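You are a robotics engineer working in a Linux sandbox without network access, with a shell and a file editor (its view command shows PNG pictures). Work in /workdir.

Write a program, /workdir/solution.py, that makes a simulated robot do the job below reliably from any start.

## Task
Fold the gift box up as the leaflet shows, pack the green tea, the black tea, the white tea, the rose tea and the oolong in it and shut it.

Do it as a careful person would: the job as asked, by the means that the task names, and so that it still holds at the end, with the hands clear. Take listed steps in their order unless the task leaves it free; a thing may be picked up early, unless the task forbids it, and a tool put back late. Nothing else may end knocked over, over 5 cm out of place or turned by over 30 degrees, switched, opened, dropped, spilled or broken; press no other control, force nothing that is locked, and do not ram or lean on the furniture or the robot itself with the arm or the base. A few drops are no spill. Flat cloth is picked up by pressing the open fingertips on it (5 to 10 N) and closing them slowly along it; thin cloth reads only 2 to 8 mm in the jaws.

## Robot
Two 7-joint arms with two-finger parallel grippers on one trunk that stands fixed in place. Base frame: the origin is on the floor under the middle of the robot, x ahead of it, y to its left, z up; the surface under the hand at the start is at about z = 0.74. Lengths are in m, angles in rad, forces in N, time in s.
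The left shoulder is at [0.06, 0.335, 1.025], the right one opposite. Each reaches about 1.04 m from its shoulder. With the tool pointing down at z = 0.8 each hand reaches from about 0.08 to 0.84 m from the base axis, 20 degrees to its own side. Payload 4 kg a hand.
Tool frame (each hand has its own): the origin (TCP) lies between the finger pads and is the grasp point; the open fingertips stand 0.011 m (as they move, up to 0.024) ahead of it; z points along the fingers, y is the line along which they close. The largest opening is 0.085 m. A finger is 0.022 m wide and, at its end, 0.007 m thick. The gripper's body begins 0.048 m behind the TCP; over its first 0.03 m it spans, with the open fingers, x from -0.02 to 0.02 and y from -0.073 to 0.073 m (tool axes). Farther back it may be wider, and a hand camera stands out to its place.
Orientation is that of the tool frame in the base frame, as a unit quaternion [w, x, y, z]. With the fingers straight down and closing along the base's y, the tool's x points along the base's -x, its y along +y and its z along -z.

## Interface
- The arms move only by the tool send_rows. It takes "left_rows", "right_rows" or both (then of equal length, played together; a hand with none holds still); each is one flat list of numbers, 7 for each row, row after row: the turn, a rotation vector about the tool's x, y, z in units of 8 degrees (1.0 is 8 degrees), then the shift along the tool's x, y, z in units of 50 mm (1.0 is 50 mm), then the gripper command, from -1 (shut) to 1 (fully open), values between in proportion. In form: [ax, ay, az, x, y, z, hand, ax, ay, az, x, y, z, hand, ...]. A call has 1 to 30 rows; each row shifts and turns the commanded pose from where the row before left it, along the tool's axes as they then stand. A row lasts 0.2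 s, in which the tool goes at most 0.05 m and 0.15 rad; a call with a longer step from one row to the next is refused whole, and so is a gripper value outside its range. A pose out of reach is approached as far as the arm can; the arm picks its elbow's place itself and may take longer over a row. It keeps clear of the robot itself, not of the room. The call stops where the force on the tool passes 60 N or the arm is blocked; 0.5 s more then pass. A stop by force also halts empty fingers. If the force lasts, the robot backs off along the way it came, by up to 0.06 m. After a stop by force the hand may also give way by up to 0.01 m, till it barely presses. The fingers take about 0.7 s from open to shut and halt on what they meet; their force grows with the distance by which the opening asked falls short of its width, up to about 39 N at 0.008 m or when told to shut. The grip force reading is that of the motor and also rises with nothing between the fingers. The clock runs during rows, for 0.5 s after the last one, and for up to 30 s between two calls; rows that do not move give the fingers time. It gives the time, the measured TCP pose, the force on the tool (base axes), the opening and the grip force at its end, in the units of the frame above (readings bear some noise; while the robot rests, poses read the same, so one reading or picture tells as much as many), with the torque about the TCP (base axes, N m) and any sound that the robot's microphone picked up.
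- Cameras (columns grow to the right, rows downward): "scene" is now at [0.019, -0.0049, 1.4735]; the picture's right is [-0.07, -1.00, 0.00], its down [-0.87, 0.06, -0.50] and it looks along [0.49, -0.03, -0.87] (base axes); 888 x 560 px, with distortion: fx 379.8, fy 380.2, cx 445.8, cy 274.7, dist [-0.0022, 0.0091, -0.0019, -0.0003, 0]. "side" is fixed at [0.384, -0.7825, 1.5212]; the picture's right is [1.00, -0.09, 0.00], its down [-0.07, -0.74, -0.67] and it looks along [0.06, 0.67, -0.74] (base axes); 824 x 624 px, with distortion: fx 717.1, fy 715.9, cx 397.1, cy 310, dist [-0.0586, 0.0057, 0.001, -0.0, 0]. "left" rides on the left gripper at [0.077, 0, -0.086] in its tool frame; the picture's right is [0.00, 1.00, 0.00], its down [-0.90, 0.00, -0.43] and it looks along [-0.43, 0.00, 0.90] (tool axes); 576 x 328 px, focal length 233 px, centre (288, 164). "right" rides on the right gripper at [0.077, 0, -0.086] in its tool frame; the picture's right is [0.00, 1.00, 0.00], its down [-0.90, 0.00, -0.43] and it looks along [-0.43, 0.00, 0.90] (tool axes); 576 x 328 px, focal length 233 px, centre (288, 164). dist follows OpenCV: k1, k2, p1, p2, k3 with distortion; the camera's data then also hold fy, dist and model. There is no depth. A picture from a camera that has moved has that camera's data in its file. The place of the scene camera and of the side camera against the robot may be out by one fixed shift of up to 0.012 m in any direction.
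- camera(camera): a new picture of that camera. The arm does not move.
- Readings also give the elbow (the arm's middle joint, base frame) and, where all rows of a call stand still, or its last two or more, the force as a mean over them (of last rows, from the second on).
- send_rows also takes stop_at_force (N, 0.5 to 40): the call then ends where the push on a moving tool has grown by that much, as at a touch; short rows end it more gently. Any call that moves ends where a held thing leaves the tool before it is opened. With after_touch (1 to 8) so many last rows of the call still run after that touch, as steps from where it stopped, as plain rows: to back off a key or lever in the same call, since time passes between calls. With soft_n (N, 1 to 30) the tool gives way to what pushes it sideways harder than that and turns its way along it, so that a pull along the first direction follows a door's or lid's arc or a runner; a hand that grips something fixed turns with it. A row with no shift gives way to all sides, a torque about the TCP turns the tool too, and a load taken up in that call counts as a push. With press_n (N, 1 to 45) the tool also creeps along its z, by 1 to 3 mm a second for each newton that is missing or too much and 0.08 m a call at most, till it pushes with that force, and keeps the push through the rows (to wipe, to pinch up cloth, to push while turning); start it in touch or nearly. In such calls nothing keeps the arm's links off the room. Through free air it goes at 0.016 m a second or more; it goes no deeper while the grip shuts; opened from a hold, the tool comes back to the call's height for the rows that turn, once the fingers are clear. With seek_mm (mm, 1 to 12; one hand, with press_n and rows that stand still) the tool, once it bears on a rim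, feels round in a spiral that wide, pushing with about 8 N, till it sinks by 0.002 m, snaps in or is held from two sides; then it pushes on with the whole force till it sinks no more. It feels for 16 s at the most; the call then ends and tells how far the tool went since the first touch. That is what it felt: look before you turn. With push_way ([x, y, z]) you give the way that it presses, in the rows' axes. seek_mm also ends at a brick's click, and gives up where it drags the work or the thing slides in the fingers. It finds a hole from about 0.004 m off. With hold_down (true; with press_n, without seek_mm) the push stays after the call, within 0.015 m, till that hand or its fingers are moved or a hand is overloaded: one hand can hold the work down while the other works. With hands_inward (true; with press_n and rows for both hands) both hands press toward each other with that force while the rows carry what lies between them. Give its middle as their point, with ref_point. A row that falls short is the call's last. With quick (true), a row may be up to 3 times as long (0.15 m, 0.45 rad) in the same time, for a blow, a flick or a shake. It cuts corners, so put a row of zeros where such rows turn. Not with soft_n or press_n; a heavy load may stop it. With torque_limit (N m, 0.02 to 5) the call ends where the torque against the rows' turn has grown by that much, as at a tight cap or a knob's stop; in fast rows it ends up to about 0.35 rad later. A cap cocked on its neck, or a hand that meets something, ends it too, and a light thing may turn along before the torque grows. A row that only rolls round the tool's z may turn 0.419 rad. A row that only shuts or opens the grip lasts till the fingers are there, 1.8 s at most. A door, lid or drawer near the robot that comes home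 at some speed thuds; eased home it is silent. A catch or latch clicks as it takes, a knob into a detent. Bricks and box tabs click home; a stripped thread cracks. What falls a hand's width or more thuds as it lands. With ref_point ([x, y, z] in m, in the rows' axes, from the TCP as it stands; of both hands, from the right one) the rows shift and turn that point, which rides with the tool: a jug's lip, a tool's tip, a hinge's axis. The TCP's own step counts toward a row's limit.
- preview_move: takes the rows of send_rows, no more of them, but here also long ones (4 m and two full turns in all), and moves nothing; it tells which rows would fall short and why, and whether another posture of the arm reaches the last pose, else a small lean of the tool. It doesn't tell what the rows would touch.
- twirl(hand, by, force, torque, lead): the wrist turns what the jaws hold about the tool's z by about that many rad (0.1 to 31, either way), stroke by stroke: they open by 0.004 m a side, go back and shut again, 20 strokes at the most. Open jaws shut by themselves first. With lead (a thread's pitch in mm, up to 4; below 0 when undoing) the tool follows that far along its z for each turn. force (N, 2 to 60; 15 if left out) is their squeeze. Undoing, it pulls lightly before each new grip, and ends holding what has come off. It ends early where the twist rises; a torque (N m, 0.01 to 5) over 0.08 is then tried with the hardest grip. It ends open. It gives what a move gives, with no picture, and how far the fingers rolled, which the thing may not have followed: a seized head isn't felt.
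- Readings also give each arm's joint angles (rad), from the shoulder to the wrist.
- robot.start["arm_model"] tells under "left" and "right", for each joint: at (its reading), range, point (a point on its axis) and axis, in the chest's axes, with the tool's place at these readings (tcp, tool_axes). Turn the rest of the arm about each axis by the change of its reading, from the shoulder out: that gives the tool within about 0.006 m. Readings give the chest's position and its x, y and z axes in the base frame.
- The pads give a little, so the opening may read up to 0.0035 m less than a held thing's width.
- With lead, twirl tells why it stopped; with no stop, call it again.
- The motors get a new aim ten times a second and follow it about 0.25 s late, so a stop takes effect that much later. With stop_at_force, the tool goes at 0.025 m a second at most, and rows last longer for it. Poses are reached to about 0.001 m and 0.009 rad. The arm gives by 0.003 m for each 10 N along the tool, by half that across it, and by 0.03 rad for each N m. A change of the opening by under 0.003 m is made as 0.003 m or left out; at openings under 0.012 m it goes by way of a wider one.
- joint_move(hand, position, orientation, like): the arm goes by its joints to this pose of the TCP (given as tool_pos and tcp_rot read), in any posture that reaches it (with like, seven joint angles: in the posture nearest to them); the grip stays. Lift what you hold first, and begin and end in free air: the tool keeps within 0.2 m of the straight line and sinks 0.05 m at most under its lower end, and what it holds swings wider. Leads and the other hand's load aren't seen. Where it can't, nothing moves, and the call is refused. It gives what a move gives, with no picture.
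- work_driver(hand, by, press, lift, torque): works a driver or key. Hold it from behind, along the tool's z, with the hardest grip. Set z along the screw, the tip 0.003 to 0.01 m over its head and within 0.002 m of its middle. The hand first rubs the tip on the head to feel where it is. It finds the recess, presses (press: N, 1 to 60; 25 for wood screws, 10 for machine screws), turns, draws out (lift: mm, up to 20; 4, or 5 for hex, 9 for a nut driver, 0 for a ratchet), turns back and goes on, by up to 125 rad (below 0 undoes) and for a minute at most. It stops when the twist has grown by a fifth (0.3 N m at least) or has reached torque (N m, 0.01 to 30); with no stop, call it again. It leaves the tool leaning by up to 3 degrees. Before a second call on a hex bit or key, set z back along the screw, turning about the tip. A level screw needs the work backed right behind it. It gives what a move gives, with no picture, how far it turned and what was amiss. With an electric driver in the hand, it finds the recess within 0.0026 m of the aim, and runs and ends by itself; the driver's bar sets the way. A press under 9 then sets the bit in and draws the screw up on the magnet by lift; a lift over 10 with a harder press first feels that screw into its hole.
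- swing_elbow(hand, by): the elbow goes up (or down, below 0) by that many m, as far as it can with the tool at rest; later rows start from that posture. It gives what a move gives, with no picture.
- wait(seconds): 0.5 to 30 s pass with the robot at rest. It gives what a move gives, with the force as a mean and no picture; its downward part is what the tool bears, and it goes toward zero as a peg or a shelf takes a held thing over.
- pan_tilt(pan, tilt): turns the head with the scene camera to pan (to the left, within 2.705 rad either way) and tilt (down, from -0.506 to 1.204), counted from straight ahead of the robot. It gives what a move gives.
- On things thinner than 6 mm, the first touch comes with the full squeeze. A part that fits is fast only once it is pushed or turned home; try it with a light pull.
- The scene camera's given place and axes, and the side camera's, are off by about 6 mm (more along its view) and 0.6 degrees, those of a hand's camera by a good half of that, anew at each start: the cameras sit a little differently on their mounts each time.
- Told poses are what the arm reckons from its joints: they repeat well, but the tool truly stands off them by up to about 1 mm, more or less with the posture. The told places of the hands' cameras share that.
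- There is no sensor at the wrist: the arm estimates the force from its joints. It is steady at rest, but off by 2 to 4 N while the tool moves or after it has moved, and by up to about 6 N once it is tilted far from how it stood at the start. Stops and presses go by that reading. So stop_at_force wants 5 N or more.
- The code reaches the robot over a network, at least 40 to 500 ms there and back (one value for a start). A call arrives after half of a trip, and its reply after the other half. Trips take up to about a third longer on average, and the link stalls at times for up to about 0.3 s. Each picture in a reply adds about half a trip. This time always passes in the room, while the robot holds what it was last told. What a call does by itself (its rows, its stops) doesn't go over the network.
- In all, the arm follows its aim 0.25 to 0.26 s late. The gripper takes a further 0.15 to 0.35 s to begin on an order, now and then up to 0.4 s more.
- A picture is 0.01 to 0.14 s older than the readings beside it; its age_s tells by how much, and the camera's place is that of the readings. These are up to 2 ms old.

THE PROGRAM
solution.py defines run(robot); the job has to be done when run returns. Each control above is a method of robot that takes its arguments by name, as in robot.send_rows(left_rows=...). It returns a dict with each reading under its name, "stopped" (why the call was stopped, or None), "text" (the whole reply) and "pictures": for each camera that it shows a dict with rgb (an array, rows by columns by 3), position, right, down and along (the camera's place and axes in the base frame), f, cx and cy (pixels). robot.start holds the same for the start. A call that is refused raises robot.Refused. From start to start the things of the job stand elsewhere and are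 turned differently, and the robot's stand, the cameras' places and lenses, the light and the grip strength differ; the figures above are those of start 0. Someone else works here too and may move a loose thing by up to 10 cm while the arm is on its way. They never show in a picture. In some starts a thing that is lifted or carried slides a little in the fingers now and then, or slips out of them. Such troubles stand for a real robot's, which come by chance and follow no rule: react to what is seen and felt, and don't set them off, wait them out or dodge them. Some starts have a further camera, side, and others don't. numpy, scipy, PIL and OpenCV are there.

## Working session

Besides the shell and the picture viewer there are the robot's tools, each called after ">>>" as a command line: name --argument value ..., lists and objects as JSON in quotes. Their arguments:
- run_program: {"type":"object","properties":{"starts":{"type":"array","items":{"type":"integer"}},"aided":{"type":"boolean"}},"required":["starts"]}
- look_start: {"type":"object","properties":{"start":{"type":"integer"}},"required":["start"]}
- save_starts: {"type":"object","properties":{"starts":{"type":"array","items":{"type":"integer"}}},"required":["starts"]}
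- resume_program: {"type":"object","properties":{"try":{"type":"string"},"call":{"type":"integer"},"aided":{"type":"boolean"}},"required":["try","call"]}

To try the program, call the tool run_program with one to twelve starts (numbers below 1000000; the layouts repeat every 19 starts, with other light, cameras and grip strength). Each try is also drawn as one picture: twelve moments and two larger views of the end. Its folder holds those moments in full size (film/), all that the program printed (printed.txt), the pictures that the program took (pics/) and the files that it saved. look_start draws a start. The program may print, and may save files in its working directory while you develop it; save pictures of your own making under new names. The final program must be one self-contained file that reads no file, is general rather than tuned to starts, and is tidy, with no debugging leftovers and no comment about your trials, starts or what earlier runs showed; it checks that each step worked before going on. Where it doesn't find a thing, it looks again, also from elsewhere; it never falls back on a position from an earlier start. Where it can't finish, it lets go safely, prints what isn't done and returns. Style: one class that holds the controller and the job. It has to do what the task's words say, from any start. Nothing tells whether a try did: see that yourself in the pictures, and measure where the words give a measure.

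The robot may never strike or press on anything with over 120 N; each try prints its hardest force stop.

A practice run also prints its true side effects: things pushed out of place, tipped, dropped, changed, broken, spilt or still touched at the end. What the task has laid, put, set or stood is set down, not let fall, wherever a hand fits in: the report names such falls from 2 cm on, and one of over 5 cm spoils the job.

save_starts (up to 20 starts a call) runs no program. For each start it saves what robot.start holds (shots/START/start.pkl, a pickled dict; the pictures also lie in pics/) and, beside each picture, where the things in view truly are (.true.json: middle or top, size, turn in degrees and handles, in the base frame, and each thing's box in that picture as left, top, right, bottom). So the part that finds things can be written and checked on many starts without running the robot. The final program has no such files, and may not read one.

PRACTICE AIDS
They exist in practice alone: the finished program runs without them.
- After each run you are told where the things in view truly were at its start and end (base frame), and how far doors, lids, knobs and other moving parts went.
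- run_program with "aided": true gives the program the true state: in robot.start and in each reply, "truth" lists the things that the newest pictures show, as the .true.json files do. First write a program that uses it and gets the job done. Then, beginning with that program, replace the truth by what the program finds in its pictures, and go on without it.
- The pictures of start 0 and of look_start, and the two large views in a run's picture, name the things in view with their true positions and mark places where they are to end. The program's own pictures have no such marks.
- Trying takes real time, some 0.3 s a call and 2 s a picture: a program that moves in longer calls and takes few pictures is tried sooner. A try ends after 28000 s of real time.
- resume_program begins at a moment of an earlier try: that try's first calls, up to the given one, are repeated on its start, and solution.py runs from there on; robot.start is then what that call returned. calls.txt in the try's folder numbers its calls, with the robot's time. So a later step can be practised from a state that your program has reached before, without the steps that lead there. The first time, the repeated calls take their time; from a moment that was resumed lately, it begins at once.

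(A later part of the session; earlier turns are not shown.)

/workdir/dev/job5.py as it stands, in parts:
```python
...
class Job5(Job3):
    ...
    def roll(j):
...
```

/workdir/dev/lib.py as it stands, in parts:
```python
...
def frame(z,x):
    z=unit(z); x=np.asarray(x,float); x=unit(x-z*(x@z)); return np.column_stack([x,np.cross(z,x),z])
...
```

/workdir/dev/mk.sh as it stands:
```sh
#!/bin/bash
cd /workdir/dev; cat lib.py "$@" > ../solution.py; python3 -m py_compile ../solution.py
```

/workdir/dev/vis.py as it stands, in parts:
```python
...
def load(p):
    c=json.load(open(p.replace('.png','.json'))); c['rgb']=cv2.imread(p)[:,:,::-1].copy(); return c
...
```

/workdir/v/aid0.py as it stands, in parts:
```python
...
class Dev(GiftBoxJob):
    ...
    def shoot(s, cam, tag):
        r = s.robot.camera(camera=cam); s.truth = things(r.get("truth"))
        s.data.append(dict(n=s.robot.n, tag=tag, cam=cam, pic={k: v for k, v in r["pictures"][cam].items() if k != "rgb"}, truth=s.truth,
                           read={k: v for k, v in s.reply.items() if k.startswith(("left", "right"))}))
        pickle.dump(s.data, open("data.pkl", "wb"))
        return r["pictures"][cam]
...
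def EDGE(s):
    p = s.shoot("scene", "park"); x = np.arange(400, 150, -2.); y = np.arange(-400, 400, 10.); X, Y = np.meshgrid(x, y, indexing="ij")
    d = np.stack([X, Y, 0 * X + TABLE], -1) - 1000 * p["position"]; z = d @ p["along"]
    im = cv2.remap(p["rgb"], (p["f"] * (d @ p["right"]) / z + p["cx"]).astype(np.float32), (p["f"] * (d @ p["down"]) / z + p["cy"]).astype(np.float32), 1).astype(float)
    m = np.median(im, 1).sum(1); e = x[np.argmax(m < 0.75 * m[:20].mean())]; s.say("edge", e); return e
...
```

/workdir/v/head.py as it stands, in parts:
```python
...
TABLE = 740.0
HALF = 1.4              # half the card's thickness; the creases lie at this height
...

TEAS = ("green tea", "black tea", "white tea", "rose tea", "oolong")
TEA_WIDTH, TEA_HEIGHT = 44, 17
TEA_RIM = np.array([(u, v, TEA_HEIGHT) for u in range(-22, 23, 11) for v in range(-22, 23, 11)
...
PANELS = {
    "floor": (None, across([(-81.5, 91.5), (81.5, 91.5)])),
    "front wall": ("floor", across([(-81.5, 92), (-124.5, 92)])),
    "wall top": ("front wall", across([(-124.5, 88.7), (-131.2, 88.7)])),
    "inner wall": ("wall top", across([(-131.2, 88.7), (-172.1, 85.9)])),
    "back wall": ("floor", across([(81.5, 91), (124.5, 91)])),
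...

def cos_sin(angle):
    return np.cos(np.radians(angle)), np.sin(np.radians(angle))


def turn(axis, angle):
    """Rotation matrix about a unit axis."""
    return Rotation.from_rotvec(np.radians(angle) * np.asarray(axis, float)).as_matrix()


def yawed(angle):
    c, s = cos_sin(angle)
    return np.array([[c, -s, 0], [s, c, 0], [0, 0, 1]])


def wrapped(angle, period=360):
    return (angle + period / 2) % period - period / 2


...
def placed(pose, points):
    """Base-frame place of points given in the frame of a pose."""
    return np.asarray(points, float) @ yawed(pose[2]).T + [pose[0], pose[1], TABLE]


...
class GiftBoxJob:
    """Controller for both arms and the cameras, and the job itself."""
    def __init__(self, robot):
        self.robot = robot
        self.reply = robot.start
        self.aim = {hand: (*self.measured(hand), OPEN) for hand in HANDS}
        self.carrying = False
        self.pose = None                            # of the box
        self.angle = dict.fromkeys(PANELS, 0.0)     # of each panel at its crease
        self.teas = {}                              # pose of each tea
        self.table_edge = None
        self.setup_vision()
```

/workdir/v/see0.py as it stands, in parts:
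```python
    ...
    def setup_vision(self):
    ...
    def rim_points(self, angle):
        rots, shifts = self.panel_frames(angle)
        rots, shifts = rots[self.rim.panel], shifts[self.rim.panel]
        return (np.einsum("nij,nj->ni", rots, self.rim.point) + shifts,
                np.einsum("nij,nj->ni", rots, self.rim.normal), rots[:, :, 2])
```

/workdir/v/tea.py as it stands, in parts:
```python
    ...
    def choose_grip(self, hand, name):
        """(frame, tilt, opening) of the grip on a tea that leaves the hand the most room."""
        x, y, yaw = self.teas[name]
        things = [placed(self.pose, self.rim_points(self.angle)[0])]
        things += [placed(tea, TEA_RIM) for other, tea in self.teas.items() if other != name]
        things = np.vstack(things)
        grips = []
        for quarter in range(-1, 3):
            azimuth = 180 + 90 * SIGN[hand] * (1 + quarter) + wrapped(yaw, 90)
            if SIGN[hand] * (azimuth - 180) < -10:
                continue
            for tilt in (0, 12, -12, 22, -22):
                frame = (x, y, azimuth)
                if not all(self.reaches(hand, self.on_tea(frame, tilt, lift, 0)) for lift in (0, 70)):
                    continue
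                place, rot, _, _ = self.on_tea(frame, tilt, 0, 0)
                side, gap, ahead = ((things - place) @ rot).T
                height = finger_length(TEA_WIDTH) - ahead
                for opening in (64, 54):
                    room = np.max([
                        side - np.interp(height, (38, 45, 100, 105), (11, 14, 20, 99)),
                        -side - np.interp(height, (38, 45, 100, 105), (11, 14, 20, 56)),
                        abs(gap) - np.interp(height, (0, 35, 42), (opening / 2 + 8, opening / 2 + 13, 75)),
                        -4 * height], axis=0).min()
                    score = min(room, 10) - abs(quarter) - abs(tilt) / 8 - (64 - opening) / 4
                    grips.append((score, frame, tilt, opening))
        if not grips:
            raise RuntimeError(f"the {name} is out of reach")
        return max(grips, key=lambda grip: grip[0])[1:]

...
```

View /tmp/m.png

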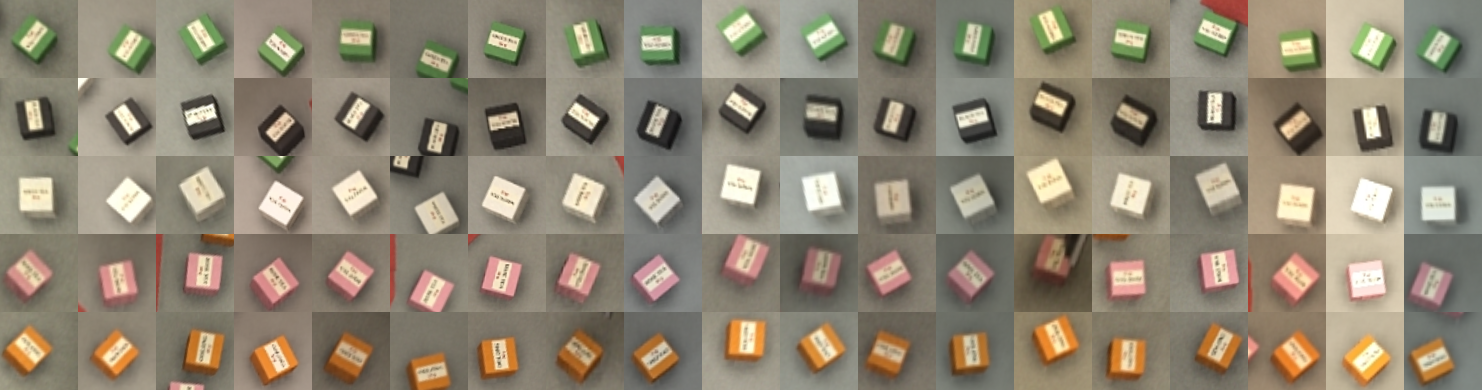

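```bash
cd /workdir/v && python3 - <<'E'
s=open('head.py').read()
s=s.replace('''TEAS = ("green tea", "black tea", "white tea", "rose tea", "oolong")
''','''# Colour of each tea's carton against its label: log brightness, log red/green, log blue/green.
TEAS = {"green tea": (-0.33, -0.3, -0.3), "black tea": (-1.1, 0.0, 0.02), "white tea": (0.05, -0.02, 0.0),
        "rose tea": (-0.17, 0.22, 0.08), "oolong": (-0.4, 0.4, -0.7)}
''')
s=s.replace('''def cos_sin(angle):''','''# What the pictures are fitted with: the box's pose, the angle at each panel's crease, and the turn
# and shift by which each camera sits off its told place.
CAMERAS = ("scene", "left", "right")
UNKNOWNS = ["x", "y", "yaw", *PANELS, *(f"{camera} {k}" for camera in CAMERAS for k in range(6))]
POSE, ANGLES, MOUNTS = slice(0, 3), slice(3, 3 + len(PANELS)), slice(3 + len(PANELS), None)
CUT = 255               # label of the card's cut edges in a drawing of the box


def cos_sin(angle):''')
s=s.replace('''        self.setup_vision()
''','''        self.mounts = np.zeros((len(CAMERAS), 6))
        self.rim = self.trace_rim()
''')
open('head.py','w').write(s)
E
cat > see.py <<'E'
    # ------------------------------------------------------------------ model of the box

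    @staticmethod
    def trace_rim():
        """The edges of all panels of the flat blank, and points along them."""
        outlines = [np.array(outline, np.float32) for _, outline in PANELS.values()]
        edges, points = [], []
        for panel, corners in enumerate(outlines):
            for a, b in zip(corners, np.roll(corners, -1, 0)):
                length = np.linalg.norm(b - a)
                normal = np.array([b[1] - a[1], a[0] - b[0]]) / length
                normal *= np.sign(normal @ (a - corners.mean(0)))
                beyond = ((a + b) / 2 + normal / 2).tolist()
                cut = all(cv2.pointPolygonTest(other, beyond, False) < 0 for other in outlines)
                edges.append((panel, [(*a, 0), (*b, 0), (*b, 2 * HALF), (*a, 2 * HALF)], (*normal, 0), cut))
                count = max(1, int(length / 5))
                for along in (np.arange(count) + 0.5) / count:
                    u, v = a + along * (b - a)
                    if not (u < -170 and 28 < abs(v) < 72):     # the tabs are not modelled
                        points.append((panel, (u, v, HALF), (*normal, 0)))
        columns = [np.array(column) for column in (*zip(*edges), *zip(*points))]
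        return SimpleNamespace(**dict(zip(
            ("edge_panel", "edge_quad", "edge_normal", "edge_cut", "panel", "point", "normal"), columns)))

    def state(self):
        return np.concatenate([self.pose, list(self.angle.values()), self.mounts.ravel()])

    def adopt(self, state):
        self.pose = np.array([*state[:2], wrapped(state[2])])
        self.angle.update(zip(PANELS, state[ANGLES]))
        self.mounts = state[MOUNTS].reshape(-1, 6).copy()

    @staticmethod
    def panel_frames(state):
        """Rotations and shifts that take the panels from the flat blank to the base frame."""
        frames = {"floor": (yawed(state[2]), placed(state[POSE], (0, 0, 0)))}
        for (name, (parent, outline)), angle in zip(PANELS.items(), state[ANGLES]):
            if parent:
                (u0, v0), (u1, v1), (u2, v2) = outline[0], outline[1], outline[-1]
                axis = np.array([u2 - u0, v2 - v0, 0]) / np.hypot(u2 - u0, v2 - v0)
                bend = turn(axis * np.sign(axis[0] * (v1 - v0) - axis[1] * (u1 - u0)), angle)
                pivot = np.array([u0, v0, HALF])
                rot, shift = frames[parent]
                frames[name] = (rot @ bend, shift + rot @ (pivot - bend @ pivot))
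        return tuple(np.array(part) for part in zip(*frames.values()))

    def rim_points(self, state):
        """Points along the panels' edges, with the outward normals of edge and inner face."""
        rots, shifts = (part[self.rim.panel] for part in self.panel_frames(state))
        return (np.einsum("nij,nj->ni", rots, self.rim.point) + shifts,
                np.einsum("nij,nj->ni", rots, self.rim.normal), rots[:, :, 2])

    # ------------------------------------------------------------------ seeing

    def take(self, camera):
        return self.view_of(camera, self.robot.camera(camera=camera)["pictures"][camera])

    @staticmethod
    def view_of(camera, picture):
        """A picture with what is worked out from it once: how red it is, and, at twice its size,
        how far each pixel speaks for or against a face of the card."""
        rgb = np.asarray(picture["rgb"], np.float32)
        excess = rgb[..., 0] - rgb[..., 1]
        red = excess / (rgb[..., 0] + rgb[..., 1] + 6)
        card = np.clip((cv2.resize(red, None, fx=2, fy=2) - 0.31) / 0.1, -1, 1)
        return SimpleNamespace(
            index=CAMERAS.index(camera), picture=picture, rgb=rgb, excess=excess, red=red, card=card,
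            origin=1000 * np.array(picture["position"]),
            axes=np.array([picture["right"], picture["down"], picture["along"]]))

    @staticmethod
    def project(view, points, state):
        mount = state[MOUNTS].reshape(-1, 6)[view.index]
        seen = ((points - view.origin) @ view.axes.T + mount[3:]) @ turn(mount[:3], 1).T
        depth = np.maximum(seen[..., 2], 20)
        x, y = seen[..., 0] / depth, seen[..., 1] / depth
        lens = view.picture
        if "dist" in lens:
            k1, k2, p1, p2, k3 = lens["dist"]
            r2 = x * x + y * y
            gain = 1 + r2 * (k1 + r2 * (k2 + r2 * k3))
            x, y = (x * gain + 2 * p1 * x * y + p2 * (r2 + 2 * x * x),
                    y * gain + 2 * p2 * x * y + p1 * (r2 + 2 * y * y))
        return np.stack([lens["f"] * x + lens["cx"], lens.get("fy", lens["f"]) * y + lens["cy"]], -1)

    @staticmethod
    def sample(image, pixels, outside=np.nan, how=cv2.INTER_LINEAR):
        return cv2.remap(image, pixels.astype(np.float32), None, how, borderValue=(outside,) * 3)

    def draw(self, view, state, frames):
        """Labels of the box as a camera would see it, at twice the picture's size: each face has
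        the number of its panel plus one."""
        rim, (rots, shifts) = self.rim, frames
        quads = np.einsum("nij,nkj->nki", rots[rim.edge_panel], rim.edge_quad) + shifts[rim.edge_panel, None]
        pixels = np.round(16 * (2 * self.project(view, quads, state) + 0.5)).astype(np.int32)
        sight = view.origin - quads[:, 0]
        facing = np.einsum("nij,nj,ni->n", rots[rim.edge_panel], rim.edge_normal, sight) > 0
        edges = [np.flatnonzero(rim.edge_panel == panel) for panel in range(len(PANELS))]
        centres = np.array([quads[own].mean((0, 1)) for own in edges])
        order = np.lexsort((-np.linalg.norm(centres - view.origin, axis=1), centres[:, 2] > TABLE + 5))
        labels = np.zeros(view.card.shape, np.uint8)
        for panel in order.tolist():
            own = edges[panel]
            for edge in own[facing[own]]:
                cv2.fillConvexPoly(labels, pixels[edge], CUT if rim.edge_cut[edge] else panel + 1, shift=4)
            corner = 3 if rots[panel][:, 2] @ sight[own[0]] > 0 else 0
            cv2.fillConvexPoly(labels, pixels[own, corner], panel + 1, shift=4)
        return labels

    def overlap(self, views, state):
        """How well the faces of the box cover what is red in the pictures, and nothing else."""
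        frames, total = self.panel_frames(state), 0
        for view in views:
            faces = cv2.inRange(self.draw(view, state, frames), 1, CUT - 1)
            total += cv2.mean(view.card, faces)[0] * cv2.countNonZero(faces)
        return total

    def scan(self, views, state, name, values):
        """The state with one unknown set to the value that fits best."""
        trials = np.tile(state, (len(values) + 1, 1))
        trials[1:, UNKNOWNS.index(name)] = values
        return max(trials, key=lambda trial: self.overlap(views, trial))

    def find_edges(self, view, state, reach):
        """Where the red faces end in a picture, up to reach pixels from where they should."""
        points, normals, faces = self.rim_points(state)
        side = np.sign(((view.origin - points) * faces).sum(1))[:, None]
        points = points + HALF * side * faces
        pixels = self.project(view, points, state)
        along = self.project(view, points + np.cross(faces, normals), state) - pixels
        out = along[:, ::-1] * (1, -1) / (np.linalg.norm(along, axis=1, keepdims=True) + 1e-9)
        out *= np.sign(((self.project(view, points + normals, state) - pixels) * out).sum(1))[:, None]

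        def across_edge(steps):
            return pixels[:, None] + np.array(steps)[:, None] * out[:, None]

        labels = self.sample(self.draw(view, state, self.panel_frames(state)),
                             2 * across_edge([-1.5, 1.2, 2.5, 4]) + 0.5, 0, cv2.INTER_NEAREST)
        steps = np.arange(-reach - 2, reach + 2.1, 0.5)
        excess, red = (self.sample(image, across_edge(steps)) for image in (view.excess, view.red))
        due = ((labels[:, 0] == self.rim.panel + 1) & np.isin(labels[:, 1:], (0, CUT)).all(1)
               & np.isfinite(excess).all(1))
        drop = np.nan_to_num(excess[:, :-4] - excess[:, 4:])
        rows, steepest = np.arange(len(drop))[:, None], drop.argmax(1)[:, None]
        near = np.clip(steepest, 2, drop.shape[1] - 3) + np.arange(-2, 3)
        weight = np.maximum(drop[rows, near] - drop[rows, steepest] / 2, 1e-9)
        offset = (weight * steps[2:-2][near]).sum(1) / weight.sum(1)
        inner, outer = red[rows[:, 0], near[:, 0]], red[rows[:, 0], near[:, 4] + 4]
        found = due & (near[:, 2] == steepest[:, 0]) & (inner > 0.27) & (inner - outer > 0.16)
        return SimpleNamespace(due=due.sum(), found=found, side=side[found], out=out[found],
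                               pixels=(pixels + offset[:, None] * out)[found])

    def refine(self, views, state, spread, reaches=(6, 3, 2)):
        """Fit the outline of the box to the pictures; spread tells how far each unknown may be off.
        Gives the state and the share of the outline that the pictures bear out."""
        prior, free = state, np.flatnonzero(spread)
        for reach in reaches:
            seen = [self.find_edges(view, state, reach) for view in views]

            def misses(trial):
                points, _, faces = self.rim_points(trial)
                return np.concatenate([
                    ((self.project(view, (points[edges.found] + HALF * edges.side * faces[edges.found]), trial)
                      - edges.pixels) * edges.out).sum(1) for view, edges in zip(views, seen)])

            miss = misses(state)
            slopes = np.stack([misses(state + 1e-3 * np.eye(len(state))[k]) - miss for k in free], 1) / 1e-3
            change = np.zeros(len(free))
            for _ in range(6):
                weight = 1 / (1 + ((miss + slopes @ change) / (reach / 4)) ** 2) ** 2
                change = -np.linalg.solve(
                    slopes.T @ (slopes * weight[:, None]) + np.diag(spread[free] ** -2.0),
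                    slopes.T @ (weight * miss) + (state - prior)[free] / spread[free] ** 2)
            state = state.copy()
            state[free] += change
        return state, (np.abs(misses(state)) < 0.8).sum() / max(1, sum(edges.due for edges in seen))

    def top_view(self, view, corner, size, cell, height):
        """A picture redrawn as seen from above: rows go along x and columns along y from a corner."""
        x, y = (start + cell * np.arange(length // cell) for start, length in zip(corner, size))
        points = np.stack([*np.meshgrid(x, y, indexing="ij"), np.full((len(x), len(y)), TABLE + height)], -1)
        return self.sample(view.rgb, self.project(view, points, self.state()), 0)

    def find_blank(self, view):
        """State with the flat blank on the largest red patch of the table, or None."""
        corner, cell = np.array([100, -600]), 4
        rgb = self.top_view(view, corner, (850, 1200), cell, 2 * HALF)
        red = (rgb[..., 0] - rgb[..., 1] > 0.3 * (rgb[..., 0] + rgb[..., 1] + 6)).astype(np.uint8)
        count, _, stats, centres = cv2.connectedComponentsWithStats(red)
        if count < 2 or stats[1:, 4].max() * cell ** 2 < 60000:
            return None
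        centre = corner + cell * centres[1 + stats[1:, 4].argmax()][::-1]
        trials = np.tile(self.state(), (120, 1))
        trials[:, 2] = np.arange(-180, 180, 3)
        trials[:, :2] = centre - BLANK_MIDDLE * np.transpose(cos_sin(trials[:, 2]))
        return max(trials, key=lambda trial: self.overlap([view], trial))

    def find_table_edge(self, view):
        """x of the table's front edge, where its colour ends on both sides of the blank."""
        colour = np.log(self.top_view(view, (120, -480), (300, 960), 2, 0) + 4)
        step = np.linalg.norm(colour[4:] - colour[:-4], axis=2)
        rows = np.flatnonzero(np.median(step, axis=1) > 0.15)
        if not len(rows):
            raise RuntimeError("the table's edge is not in view")
        return 120 + 2 * rows[-1] + 2

    def find_teas(self, view, corner, size, cell, yaws):
        """For each tea, the score and pose of the place in a window that looks most like it: a bright
        label between two bands of its colour, with an edge on all four sides."""
        colour = np.log(self.top_view(view, corner, size, cell, TEA_HEIGHT + 1) + 8)
        colour = np.dstack([colour[..., 1], colour[..., 0] - colour[..., 1], colour[..., 2] - colour[..., 1]])
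        table = np.median(colour[colour[..., 1] < 0.5], axis=0)
        grid = cell * np.arange(-(32 // cell), 32 // cell + 1)
        x, y = np.meshgrid(grid, grid, indexing="ij")
        best = dict.fromkeys(TEAS, (-np.inf, None))
        for yaw in yaws:
            c, s = cos_sin(yaw)

            def patch(u, v, du, dv):
                kernel = (np.clip((du - abs(c * x + s * y - u)) / cell + 0.5, 0, 1)
                          * np.clip((dv - abs(c * y - s * x - v)) / cell + 0.5, 0, 1))
                return (kernel / kernel.sum()).astype(np.float32)

            def mean(kernel):
                return cv2.filter2D(colour, -1, kernel)

            label = mean(patch(0, 0, 8, 16))
            bands = [mean(patch(u, 0, 3.5, 18)) - label for u in (-17, 17)]
            rims = [patch(20 * k, 0, 2, 19) - patch(24 * k, 0, 2, 19) for k in (-1, 1)]
            rims += [patch(-16, 20 * k, 5, 2) + patch(16, 20 * k, 5, 2)
                     - patch(-16, 24 * k, 5, 2) - patch(16, 24 * k, 5, 2) for k in (-1, 1)]
            edges = np.array([np.linalg.norm(mean(rim / rim.clip(0).sum()), axis=2) for rim in rims])
            edges = edges / (edges + 0.15)
            shape = (edges.min(0) + edges.mean(0) - 2 * np.clip(table[0] - 0.1 - label[..., 0], 0, 1)
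                     - np.linalg.norm(label[..., 1:] - table[1:], axis=2))
            for name, tint in TEAS.items():
                miss = np.max([np.linalg.norm((band - np.float32(tint)) * np.float32((0.6, 1.5, 1)), axis=2)
                               for band in bands], axis=0)
                score = shape - 2 * np.maximum(miss, 0.12)
                row, column = np.unravel_index(score.argmax(), score.shape)
                if score[row, column] > best[name][0]:
                    pose = np.array([corner[0] + cell * row, corner[1] + cell * column, yaw], float)
                    best[name] = (score[row, column], pose)
        return best

E
python3 - <<'E'
s=open('/workdir/v/head.py').read()
s=s.replace("\n\n# What the pictures are fitted","BLANK_MIDDLE = 55       # u of the flat blank's centre of area\n\n# What the pictures are fitted")
open('/workdir/v/head.py','w').write(s)
s=open('/workdir/v/tea.py').read()
s=s.replace("things = [placed(self.pose, self.rim_points(self.angle)[0])]","things = [self.rim_points(self.state())[0]]")
open('/workdir/v/tea.py','w').write(s)
E
cat > off.py <<'E'
"""offline harness: builds the class from the parts"""
import pickle,json,time,glob,sys
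exec("".join(open('/workdir/v/'+f).read() for f in ('head.py','motion.py','see.py','look.py','fold.py','tea.py','job.py')))
np.set_printoptions(precision=1,suppress=True,linewidth=200)
class R0: start=pickle.load(open('/workdir/shots/0/start.pkl','rb')); Refused=KeyError
def job(): j=GiftBoxJob(R0); j.pose=np.zeros(3); return j
def things(t): return {x['name']:x for x in (t['things'] if isinstance(t,dict) else t)}
def tpose(t,k=0): return np.array([1000*t['centre'][0],1000*t['centre'][1],t['yaw']+k])
E
touch look.py; cat > t4.py <<'E'
from off import *
A=[(abs(cv2.contourArea(np.float32(o))),cv2.moments(np.float32(o))) for _,o in PANELS.values()]; print('middle',sum(m['m10'] for a,m in A)/sum(m['m00'] for a,m in A),sum(a for a,m in A))
for i in range(19):
    j=job(); st=pickle.load(open(f'../shots/{i}/start.pkl','rb')); v=j.view_of('scene',st['pictures']['scene']); T=things(json.load(open(f'../shots/{i}/pics/000_scene.true.json')))
    t0=time.time(); s=j.find_blank(v); o=''
    if s is not None:
        sp=np.zeros(len(s)); sp[:3]=30; s,q=j.refine([v],s,sp,(8,4,2)); o=f'{s[:3]-tpose(T["gift box"],90)} q{q:.2f} lvl{np.median(v.red[v.red>.3]):.2f}'
    t1=time.time(); e=j.find_table_edge(v); b=j.find_teas(v,(e-20,-520),(760-e,1040),3,range(0,180,15)); t2=time.time()
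    d={n:(b[n][1]-tpose(T[n])) for n in TEAS if n in T}; m=np.median([x[:2] for x in d.values()],0)
    print(i,o,'edge',e,' '.join(f"{b[n][0]:.2f}/{np.linalg.norm(x[:2]-m):.0f}/{wrapped(x[2],90):.0f}" for n,x in d.items()),f'{t1-t0:.1f} {t2-t1:.1f}')
E
python3 t4.py
```

```text
middle 63.98117832655407 115701.10979293805
0 [4.3 8.9 0.1] q0.45 lvl0.41 edge 262 0.96/1/-7 1.11/2/5 1.09/6/-1 0.89/6/2 0.94/7/0 0.2 0.8
1 [-0.9 -9.3  0.3] q0.38 lvl0.43 edge 208 0.97/3/4 1.11/3/-5 1.12/0/-3 0.91/16/4 0.87/18/0 0.2 0.9
2 [  8.5 -12.   -0.4] q0.53 lvl0.42 edge 308 0.98/2/-3 1.25/0/0 1.15/326/-17 1.04/4/5 1.13/4/-5 0.2 0.8
3 [-7.6 -5.3  0. ] q0.45 lvl0.44 edge 300 1.01/4/-4 1.04/3/0 1.24/2/2 0.90/5/-7 1.21/3/3 0.2 0.8
4 [ 1.3 -2.7 -0.2] q0.46 lvl0.44 edge 310 0.97/3/3 1.19/3/2 1.17/0/-5 1.00/4/7 0.90/8/-2 0.2 0.8
5 [-24.6  -8.2  -0.4] q0.39 lvl0.43 edge 184 0.95/1/8 1.11/0/-2 1.23/6/1 1.00/6/-3 1.08/6/2 0.2 0.9
6 [-4.4  5.7  0.3] q0.54 lvl0.43 edge 254 1.10/3/2 0.95/4/3 1.18/2/-6 1.14/3/0 1.13/6/8 0.2 0.8
7 [ 1.   1.9 -0. ] q0.76 lvl0.42 edge 310 0.95/4/-1 1.12/1/5 1.11/102/-8 0.87/3/-7 0.60/3/-5 0.2 0.8
8 [-5.8  8.3 -0.4] q0.99 lvl0.40 edge 202 1.03/3/0 1.02/3/6 1.23/0/0 0.94/2/6 0.92/3/7 0.2 0.9
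9 [18.6  3.7  0.3] q0.50 lvl0.42 edge 272 0.96/3/-7 0.99/2/5 1.19/2/-2 0.86/10/-6 1.09/6/4 0.2 0.8
10 [ 5.7 -4.6  0.6] q0.98 lvl0.40 edge 262 1.04/1/-2 0.84/3/7 1.07/1/4 0.86/1/-2 0.83/2/-4 0.2 0.8
11 [0.7 9.  0.2] q0.45 lvl0.44 edge 258 0.92/1/4 1.16/2/2 1.01/0/-6 1.06/7/1 0.57/6/6 0.2 0.8
12 [-0.5  3.7 -0.1] q1.00 lvl0.40 edge 308 0.99/2/-3 1.12/1/0 1.15/0/4 0.92/4/-1 0.85/2/-6 0.2 0.8
13 [24.1  3.5 -1.1] q0.50 lvl0.44 edge 322 0.96/1/6 0.96/2/-6 1.09/4/4 0.54/629/-40 0.97/7/6 0.2 0.8
14 [-2.3  0.1 -0.6] q0.56 lvl0.43 edge 306 1.07/1/-4 0.88/0/-2 1.17/4/1 1.01/7/-4 1.00/9/3 0.2 0.8
15 [ 12.8 -14.2  -0.5] q0.55 lvl0.42 edge 264 1.05/5/7 1.02/7/-14 1.10/4/5 1.00/6/6 1.12/3/-3 0.2 0.8
16 [ -7.2 -11.4  -0.2] q0.98 lvl0.46 edge 298 0.93/3/8 0.96/2/5 1.04/0/-7 1.00/6/-2 0.99/6/5 0.2 0.8
17 [-9.7 -4.5 -0.6] q0.66 lvl0.42 edge 252 0.97/0/-3 0.88/9/20 0.87/4/3 0.58/5/-8 1.01/3/1 0.2 0.8
18 [-9.3 10.4  0.3] q0.41 lvl0.39 edge 248 1.01/0/2 1.00/6/10 1.14/2/-1 0.85/8/7 0.93/6/4 0.2 0.8
```

```bash
cd /workdir/v; ls -la; cat mk.sh; cat head.py
```

```text
total 112
drwxr-xr-x 2 agent agent  4096 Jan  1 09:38 .
drwxr-xr-x 9 agent agent  4096 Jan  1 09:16 ..
-rw-r--r-- 1 agent agent  4591 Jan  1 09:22 aid0.py
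-rw-r--r-- 1 agent agent 15127 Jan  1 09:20 fold.py
-rw-r--r-- 1 agent agent  5695 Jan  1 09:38 head.py
-rw-r--r-- 1 agent agent  3824 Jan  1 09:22 job.py
-rw-r--r-- 1 agent agent     0 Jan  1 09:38 look.py
-rwxr-xr-x 1 agent agent   146 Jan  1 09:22 mk.sh
-rw-r--r-- 1 agent agent  6200 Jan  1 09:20 motion.py
-rw-r--r-- 1 agent agent   594 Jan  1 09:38 off.py
-rw-r--r-- 1 agent agent  2469 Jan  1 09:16 proto.py
-rw-r--r-- 1 agent agent 14280 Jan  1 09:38 see.py
-rw-r--r-- 1 agent agent  1977 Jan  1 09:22 see0.py
-rw-r--r-- 1 agent agent  2698 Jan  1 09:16 t1.py
-rw-r--r-- 1 agent agent  3464 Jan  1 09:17 t2.py
-rw-r--r-- 1 agent agent  2000 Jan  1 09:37 t3.py
-rw-r--r-- 1 agent agent   998 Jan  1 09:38 t4.py
-rw-r--r-- 1 agent agent  8886 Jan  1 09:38 tea.py
#!/bin/bash
cd /workdir/v; cat head.py motion.py ${SEE:-see.py} fold.py tea.py job.py "$@" > ../solution.py; python3 -m py_compile ../solution.py
"""Fold the gift box up from its flat blank, pack the five teas in it and shut it.

Lengths are in mm and angles in degrees.  The box frame has its origin on the table under the
middle of the box's floor, with u toward the lid, v to the left and z up.  A pose of the box or
of a tea is (x, y, yaw) in the base frame.
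"""
import re
from types import SimpleNamespace

import cv2
import numpy as np
from scipy.spatial.transform import Rotation

HANDS = ("left", "right")
SIGN = {"left": 1, "right": -1}
OTHER = {"left": "right", "right": "left"}
SHOULDER = {hand: np.array([60.0, 335 * SIGN[hand], 1025]) for hand in HANDS}
WRIST = 305             # from the TCP back to the wrist
REACH = (260, 712)      # how near to its shoulder, and how far from it, a wrist can go
OPEN = 85               # widest opening of the jaws
TIP_RADIUS = 6          # the shut fingertips are round across the jaws
TABLE = 740.0
HALF = 1.4              # half the card's thickness; the creases lie at this height

BOX_Y = -55.0           # the box is worked on to the right of the camera's pole

# Colour of each tea's carton against its label: log brightness, log red/green, log blue/green.
TEAS = {"green tea": (-0.33, -0.3, -0.3), "black tea": (-1.1, 0.0, 0.02), "white tea": (0.05, -0.02, 0.0),
        "rose tea": (-0.17, 0.22, 0.08), "oolong": (-0.4, 0.4, -0.7)}
TEA_WIDTH, TEA_HEIGHT = 44, 17
TEA_RIM = np.array([(u, v, TEA_HEIGHT) for u in range(-22, 23, 11) for v in range(-22, 23, 11)
                    if 22 in (abs(u), abs(v))], float)
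SLOTS = ((35, 53), (35, -53), (-29, 53), (-29, -53), (3, 0))    # (u, v) of the teas in the box


def across(half):
    """Outline that is symmetric about the u axis, from its left half."""
    return half + [(u, -v) for u, v in half[::-1]]


# Panels of the blank: the panel each hangs on, and its convex outline (u, v) when flat.
# The edge from the last corner back to the first lies on its crease.
PANELS = {
    "floor": (None, across([(-81.5, 91.5), (81.5, 91.5)])),
    "front wall": ("floor", across([(-81.5, 92), (-124.5, 92)])),
    "wall top": ("front wall", across([(-124.5, 88.7), (-131.2, 88.7)])),
    "inner wall": ("wall top", across([(-131.2, 88.7), (-172.1, 85.9)])),
    "back wall": ("floor", across([(81.5, 91), (124.5, 91)])),
    "lid": ("back wall", across([(124.5, 86.6), (278, 86.6)])),
    "flap": ("lid", across([(278, 82.5), (313.3, 70.3)])),
}
for _hand in HANDS:
    for _name, _parent, _outline in (
            ("side", "floor", [(-78.3, 91.5), (-78.3, 134.5), (78.3, 134.5), (78.3, 91.5)]),
            ("front ear", _hand + " side",
             [(-78.3, 94), (-133.7, 94), (-133.7, 122.6), (-113.6, 132.6), (-78.3, 132.6)]),
            ("back ear", _hand + " side",
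             [(78.3, 94), (129.2, 94), (129.2, 122.6), (109.2, 132.6), (78.3, 132.6)]),
            ("wing", "lid", [(131, 86.6), (134.4, 96.6), (141.2, 104.7), (153.1, 113.3),
                             (170, 122), (258.3, 122), (272.2, 86.6)])):
        PANELS[f"{_hand} {_name}"] = (_parent, [(u, v * SIGN[_hand]) for u, v in _outline])
BLANK_MIDDLE = 55       # u of the flat blank's centre of area

# What the pictures are fitted with: the box's pose, the angle at each panel's crease, and the turn
# and shift by which each camera sits off its told place.
CAMERAS = ("scene", "left", "right")
UNKNOWNS = ["x", "y", "yaw", *PANELS, *(f"{camera} {k}" for camera in CAMERAS for k in range(6))]
POSE, ANGLES, MOUNTS = slice(0, 3), slice(3, 3 + len(PANELS)), slice(3 + len(PANELS), None)
CUT = 255               # label of the card's cut edges in a drawing of the box


def cos_sin(angle):
    return np.cos(np.radians(angle)), np.sin(np.radians(angle))


def turn(axis, angle):
    """Rotation matrix about a unit axis."""
    return Rotation.from_rotvec(np.radians(angle) * np.asarray(axis, float)).as_matrix()


def yawed(angle):
    c, s = cos_sin(angle)
    return np.array([[c, -s, 0], [s, c, 0], [0, 0, 1]])


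def wrapped(angle, period=360):
    return (angle + period / 2) % period - period / 2


def hand_down(camera=180, tilt=0, toward=0):
    """Orientation of a hand that points down, with its camera at one azimuth and its top tilted
    toward another."""
    return turn(yawed(toward)[:, 1], tilt) @ yawed(camera) @ np.diag([1, -1, -1])


def finger_length(opening):
    """How far the fingertips stand ahead of the TCP."""
    return np.sqrt(57.5 ** 2 - (opening / 2 - 5.7) ** 2) - 32.8


def on_panel(angle, radius, off=HALF):
    """(out, up) from a crease on the table to a point of a panel raised by that angle; off is
    counted from the middle of the card toward its outer face."""
    c, s = cos_sin(angle)
    return radius * c + off * s, HALF + radius * s - off * c


def placed(pose, points):
    """Base-frame place of points given in the frame of a pose."""
    return np.asarray(points, float) @ yawed(pose[2]).T + [pose[0], pose[1], TABLE]


def seen_from(pose, points):
    """Base-frame points in the frame of a pose."""
    return (np.asarray(points, float) - [pose[0], pose[1], TABLE]) @ yawed(pose[2])


class GiftBoxJob:
    """Controller for both arms and the cameras, and the job itself."""

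    def __init__(self, robot):
        self.robot = robot
        self.reply = robot.start
        self.aim = {hand: (*self.measured(hand), OPEN) for hand in HANDS}
        self.carrying = False
        self.pose = None                            # of the box
        self.angle = dict.fromkeys(PANELS, 0.0)     # of each panel at its crease
        self.teas = {}                              # pose of each tea
        self.table_edge = None
        self.mounts = np.zeros((len(CAMERAS), 6))
        self.rim = self.trace_rim()
```

```bash
cd /workdir/v; cat motion.py; cat job.py
```

```text
    # ------------------------------------------------------------------ moving

    def measured(self, hand):
        w, x, y, z = self.reply[hand + "_tcp_rot"]
        return (1000 * np.array(self.reply[hand + "_tool_pos"]),
                Rotation.from_quat([x, y, z, w]).as_matrix())

    def opening(self, hand):
        return 1000 * self.reply[hand + "_grip_width"]

    def force(self, hand):
        """Force on the hand, in the axes of the box."""
        return np.array(self.reply[hand + "_force"]) @ yawed(self.pose[2])

    def at(self, point, rot, opening=0, rows=1, offset=(0, 0, 0), frame=None):
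        """Waypoint that puts the middle of the fingertips, or a point offset from it in the
        tool's axes, at a point of the box frame (or of another one)."""
        frame = self.pose if frame is None else frame
        rot = yawed(frame[2]) @ rot
        lead = np.array([0, 0, finger_length(opening)]) + offset
        return placed(frame, point) - rot @ lead, rot, opening, rows

    def ball_at(self, centre, rot, rows=1):
        """Waypoint for the centre of the shut fingertips' rounding."""
        return self.at(centre, rot, 0, rows, offset=(0, 0, -TIP_RADIUS))

    def still(self, hand, seconds):
        return (*self.aim[hand], round(seconds / 0.2))

    def plan(self, hand, way, step):
        """Rows that lead through the waypoints, each with the aim at which it ends."""
        place, rot, _ = self.aim[hand]
        rows = []
        for goal, goal_rot, opening, least in way:
            spin = Rotation.from_matrix(rot.T @ goal_rot).as_rotvec(degrees=True)
            count = int(np.ceil(max(least, np.linalg.norm(goal - place) / step,
                                    np.linalg.norm(spin) / 8) - 1e-6))
            shift = (goal - place) / count
            for _ in range(count):
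                row = [*(spin / count / 8), *(shift @ rot / 50), 2 * opening / OPEN - 1]
                place = place + shift
                rot = rot @ Rotation.from_rotvec(spin / count, degrees=True).as_matrix()
                rows.append((row, (place, rot, opening)))
        return rows

    def move(self, ways, step=45):
        """Play the waypoints of one or both hands; raises RuntimeError if they fall short."""
        plans = {hand: self.plan(hand, way, step) for hand, way in ways.items()}
        length = max(map(len, plans.values()))
        for rows in plans.values():
            row, aim = rows[-1]
            rows += [([0] * 6 + row[6:], aim)] * (length - len(rows))
        for first in range(0, length, 30):
            self.reply = self.robot.send_rows(**{
                hand + "_rows": [float(x) for row, _ in rows[first:first + 30] for x in row]
                for hand, rows in plans.items()})
            why = self.reply["stopped"]
            if not why and "out of reach" not in self.reply["text"]:
                for hand, rows in plans.items():
                    self.aim[hand] = rows[first:first + 30][-1][1]
                continue
            row = re.search(r"row (\d+)", why or "")
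            index = min(first + (int(row.group(1)) - 1 if row else 0), length - 1)
            rest = {hand: [(*aim, 1) for _, aim in plans[hand][index:]] if hand in plans
                    else [self.still(hand, 0.2)] for hand in HANDS}
            for hand in HANDS if why else plans:
                self.aim[hand] = (*self.measured(hand), rest[hand][0][2])
            if why and "left the tool" in why and not self.carrying:
                return self.move(rest, step)    # only a panel has slid off a finger
            raise RuntimeError(why or "a pose is out of reach")

    def go(self, hand, *way, step=45):
        self.move({hand: way}, step)

    def swing(self, hand, goal):
        """Waypoints to a goal in free air, with the wrist turning the way that it has room for."""
        def azimuth(rot):
            middle = 180 + 135 * SIGN[hand]
            upright = Rotation.align_vectors([[0, 0, -1]], [rot[:, 2]])[0].as_matrix() @ rot
            return middle + wrapped(np.degrees(np.arctan2(upright[1, 0], upright[0, 0])) - middle)

        place, rot, _ = self.aim[hand]
        start, end = azimuth(rot), azimuth(goal[1])
        if abs(end - start) < 120:
            return [goal]
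        return [((place + goal[0]) / 2, hand_down((start + end) / 2), goal[2], 1), goal]

    def approach(self, goals):
        """Bring hands through free air to the waypoints from which their work begins."""
        self.move({hand: self.swing(hand, goal) for hand, goal in goals.items()})

    def park(self):
        """Raise both hands to the sides, from where their cameras look at the box."""
        goals = {hand: (np.array([430.0, 300 * SIGN[hand] - 40, 970]),
                        hand_down(180, 30, 90 * SIGN[hand]), OPEN, 1) for hand in HANDS}
        rises = {}
        for hand, (place, rot, opening) in self.aim.items():
            if place[2] < TABLE + 130:
                rises[hand] = [(np.array([*place[:2], TABLE + 130]), rot, opening, 1)]
        if rises:
            self.move(rises)
        self.approach(goals)

    def back_off(self):
        """After a move has fallen short, let go and draw both hands back along their fingers."""
        self.carrying = False
        for hand in HANDS:
            place, rot = self.measured(hand)
            opening = min(OPEN, self.opening(hand) + 15)
            try:
                self.go(hand, (place, rot, opening, 4), (place - 60 * rot[:, 2], rot, opening, 3))
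            except RuntimeError:
                pass

    def hold_down(self, hand, u, v, rot, force, shove=(0, 0)):
        """Press the card on the table with the shut fingertips, with a set sideways force too."""
        self.go(hand, self.at((u, v, 8), rot), self.at((u, v, 8), rot), step=25)
        free = self.force(hand)
        point = np.array([u, v, 4.3 - force / 2.4])
        for attempt in range(4):
            self.go(hand, self.at(point, rot, rows=1 if attempt else 3))
            excess = self.force(hand) - free - (-shove[0], -shove[1], force)
            if np.abs(excess).max() < 3:
                break
            point += np.clip(excess / (1.5, 1.5, 2.3), -6, 6)

    # ------------------------------------------------------------------ the job

    def ear_is_in(self, name):
        return self.angle[name] > 84

    def front_is_locked(self):
        return self.angle["wall top"] > 85 and self.angle["front wall"] > 85 and 80 < self.angle["inner wall"] < 96

    def is_near(self, goal):
        return np.linalg.norm(self.pose[:2] - goal[:2]) < 12 and abs(wrapped(self.pose[2] - goal[2])) < 5

    def clear_way(self, path):
        """Set aside the teas that lie in the way; tells whether there were any."""
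        names = [name for name, tea in self.teas.items() if self.in_the_way(tea, path)]
        for name in sorted(names, key=lambda name: -abs(self.in_box_frame(self.teas[name])[1])):
            self.set_aside(name, path)
            self.park()
        return bool(names)

    def step(self, what, done, act, tries=3, way=None):
        """Repeat an action till a look shows its result; way gives the poses of the box that have to
        be clear of teas first."""
        attempt = 0
        for _ in range(tries + 4):
            if done() or attempt == tries:
                break
            try:
                if not (way and self.clear_way(way())):
                    attempt += 1
                    act(attempt - 1)
            except (RuntimeError, self.robot.Refused) as trouble:
                print(f"{what}: {trouble}")
                self.back_off()
            self.look()
        if not done():
            raise RuntimeError(f"could not {what}")

    def fold(self, what, done, act, tries=3):
        self.step(what, done, act, tries, lambda: [self.pose])

    def fold_up(self):
        angle = self.angle
        goal = np.array([np.clip(self.table_edge + 150, 410, 460), BOX_Y, 0])
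        self.step("slide the blank into place", lambda: self.is_near(goal),
                  lambda _: self.slide_blank(self.slide_path(goal)), 4, lambda: self.slide_path(goal))
        for hand in ("right", "left"):
            self.fold(f"fold the {hand} side up", lambda: angle[hand + " side"] > 72,
                      lambda attempt: self.fold_side(hand, attempt))
        for hand in HANDS:
            self.fold(f"fold the {hand} ears in",
                      lambda: self.ear_is_in(hand + " front ear") and self.ear_is_in(hand + " back ear"),
                      lambda attempt: self.fold_ears(hand, attempt))
        self.fold("bend the inner wall", lambda: angle["wall top"] + angle["inner wall"] > 45, self.crease_front)
        self.fold("roll the inner wall over", lambda: angle["front wall"] > 80, self.roll_front, 1)
        self.fold("lock the front wall", self.front_is_locked, self.lock_front, 2)
        for hand in ("right", "left"):
            self.fold(f"fold the {hand} wing in", lambda: angle[hand + " wing"] > 80,
                      lambda attempt: self.fold_wing(hand, attempt))
        goal = np.array([370, BOX_Y, 0])
        self.fold("draw the tray near", lambda: angle["flap"] > 48 or self.is_near(goal), lambda _: self.drag_tray(goal))
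        self.fold("fold the flap in", lambda: angle["flap"] > 48, self.fold_flap)
        self.fold("raise the back wall", lambda: angle["back wall"] > 30, self.raise_back)

    def pack(self):
        for name in TEAS:
            self.step(f"pack the {name}", lambda: self.is_packed(name),
                      lambda attempt: self.pack_tea(name, attempt), 5)

    def is_shut(self):
        return self.angle["back wall"] + self.angle["lid"] > 176

    def run(self):
        try:
            self.survey()
            self.fold_up()
            self.pack()
            self.step("shut the lid", self.is_shut, self.shut_lid, 1)
        except (RuntimeError, self.robot.Refused) as trouble:
            print(f"Not done: {trouble}.")


def run(robot):
    GiftBoxJob(robot).run()
```

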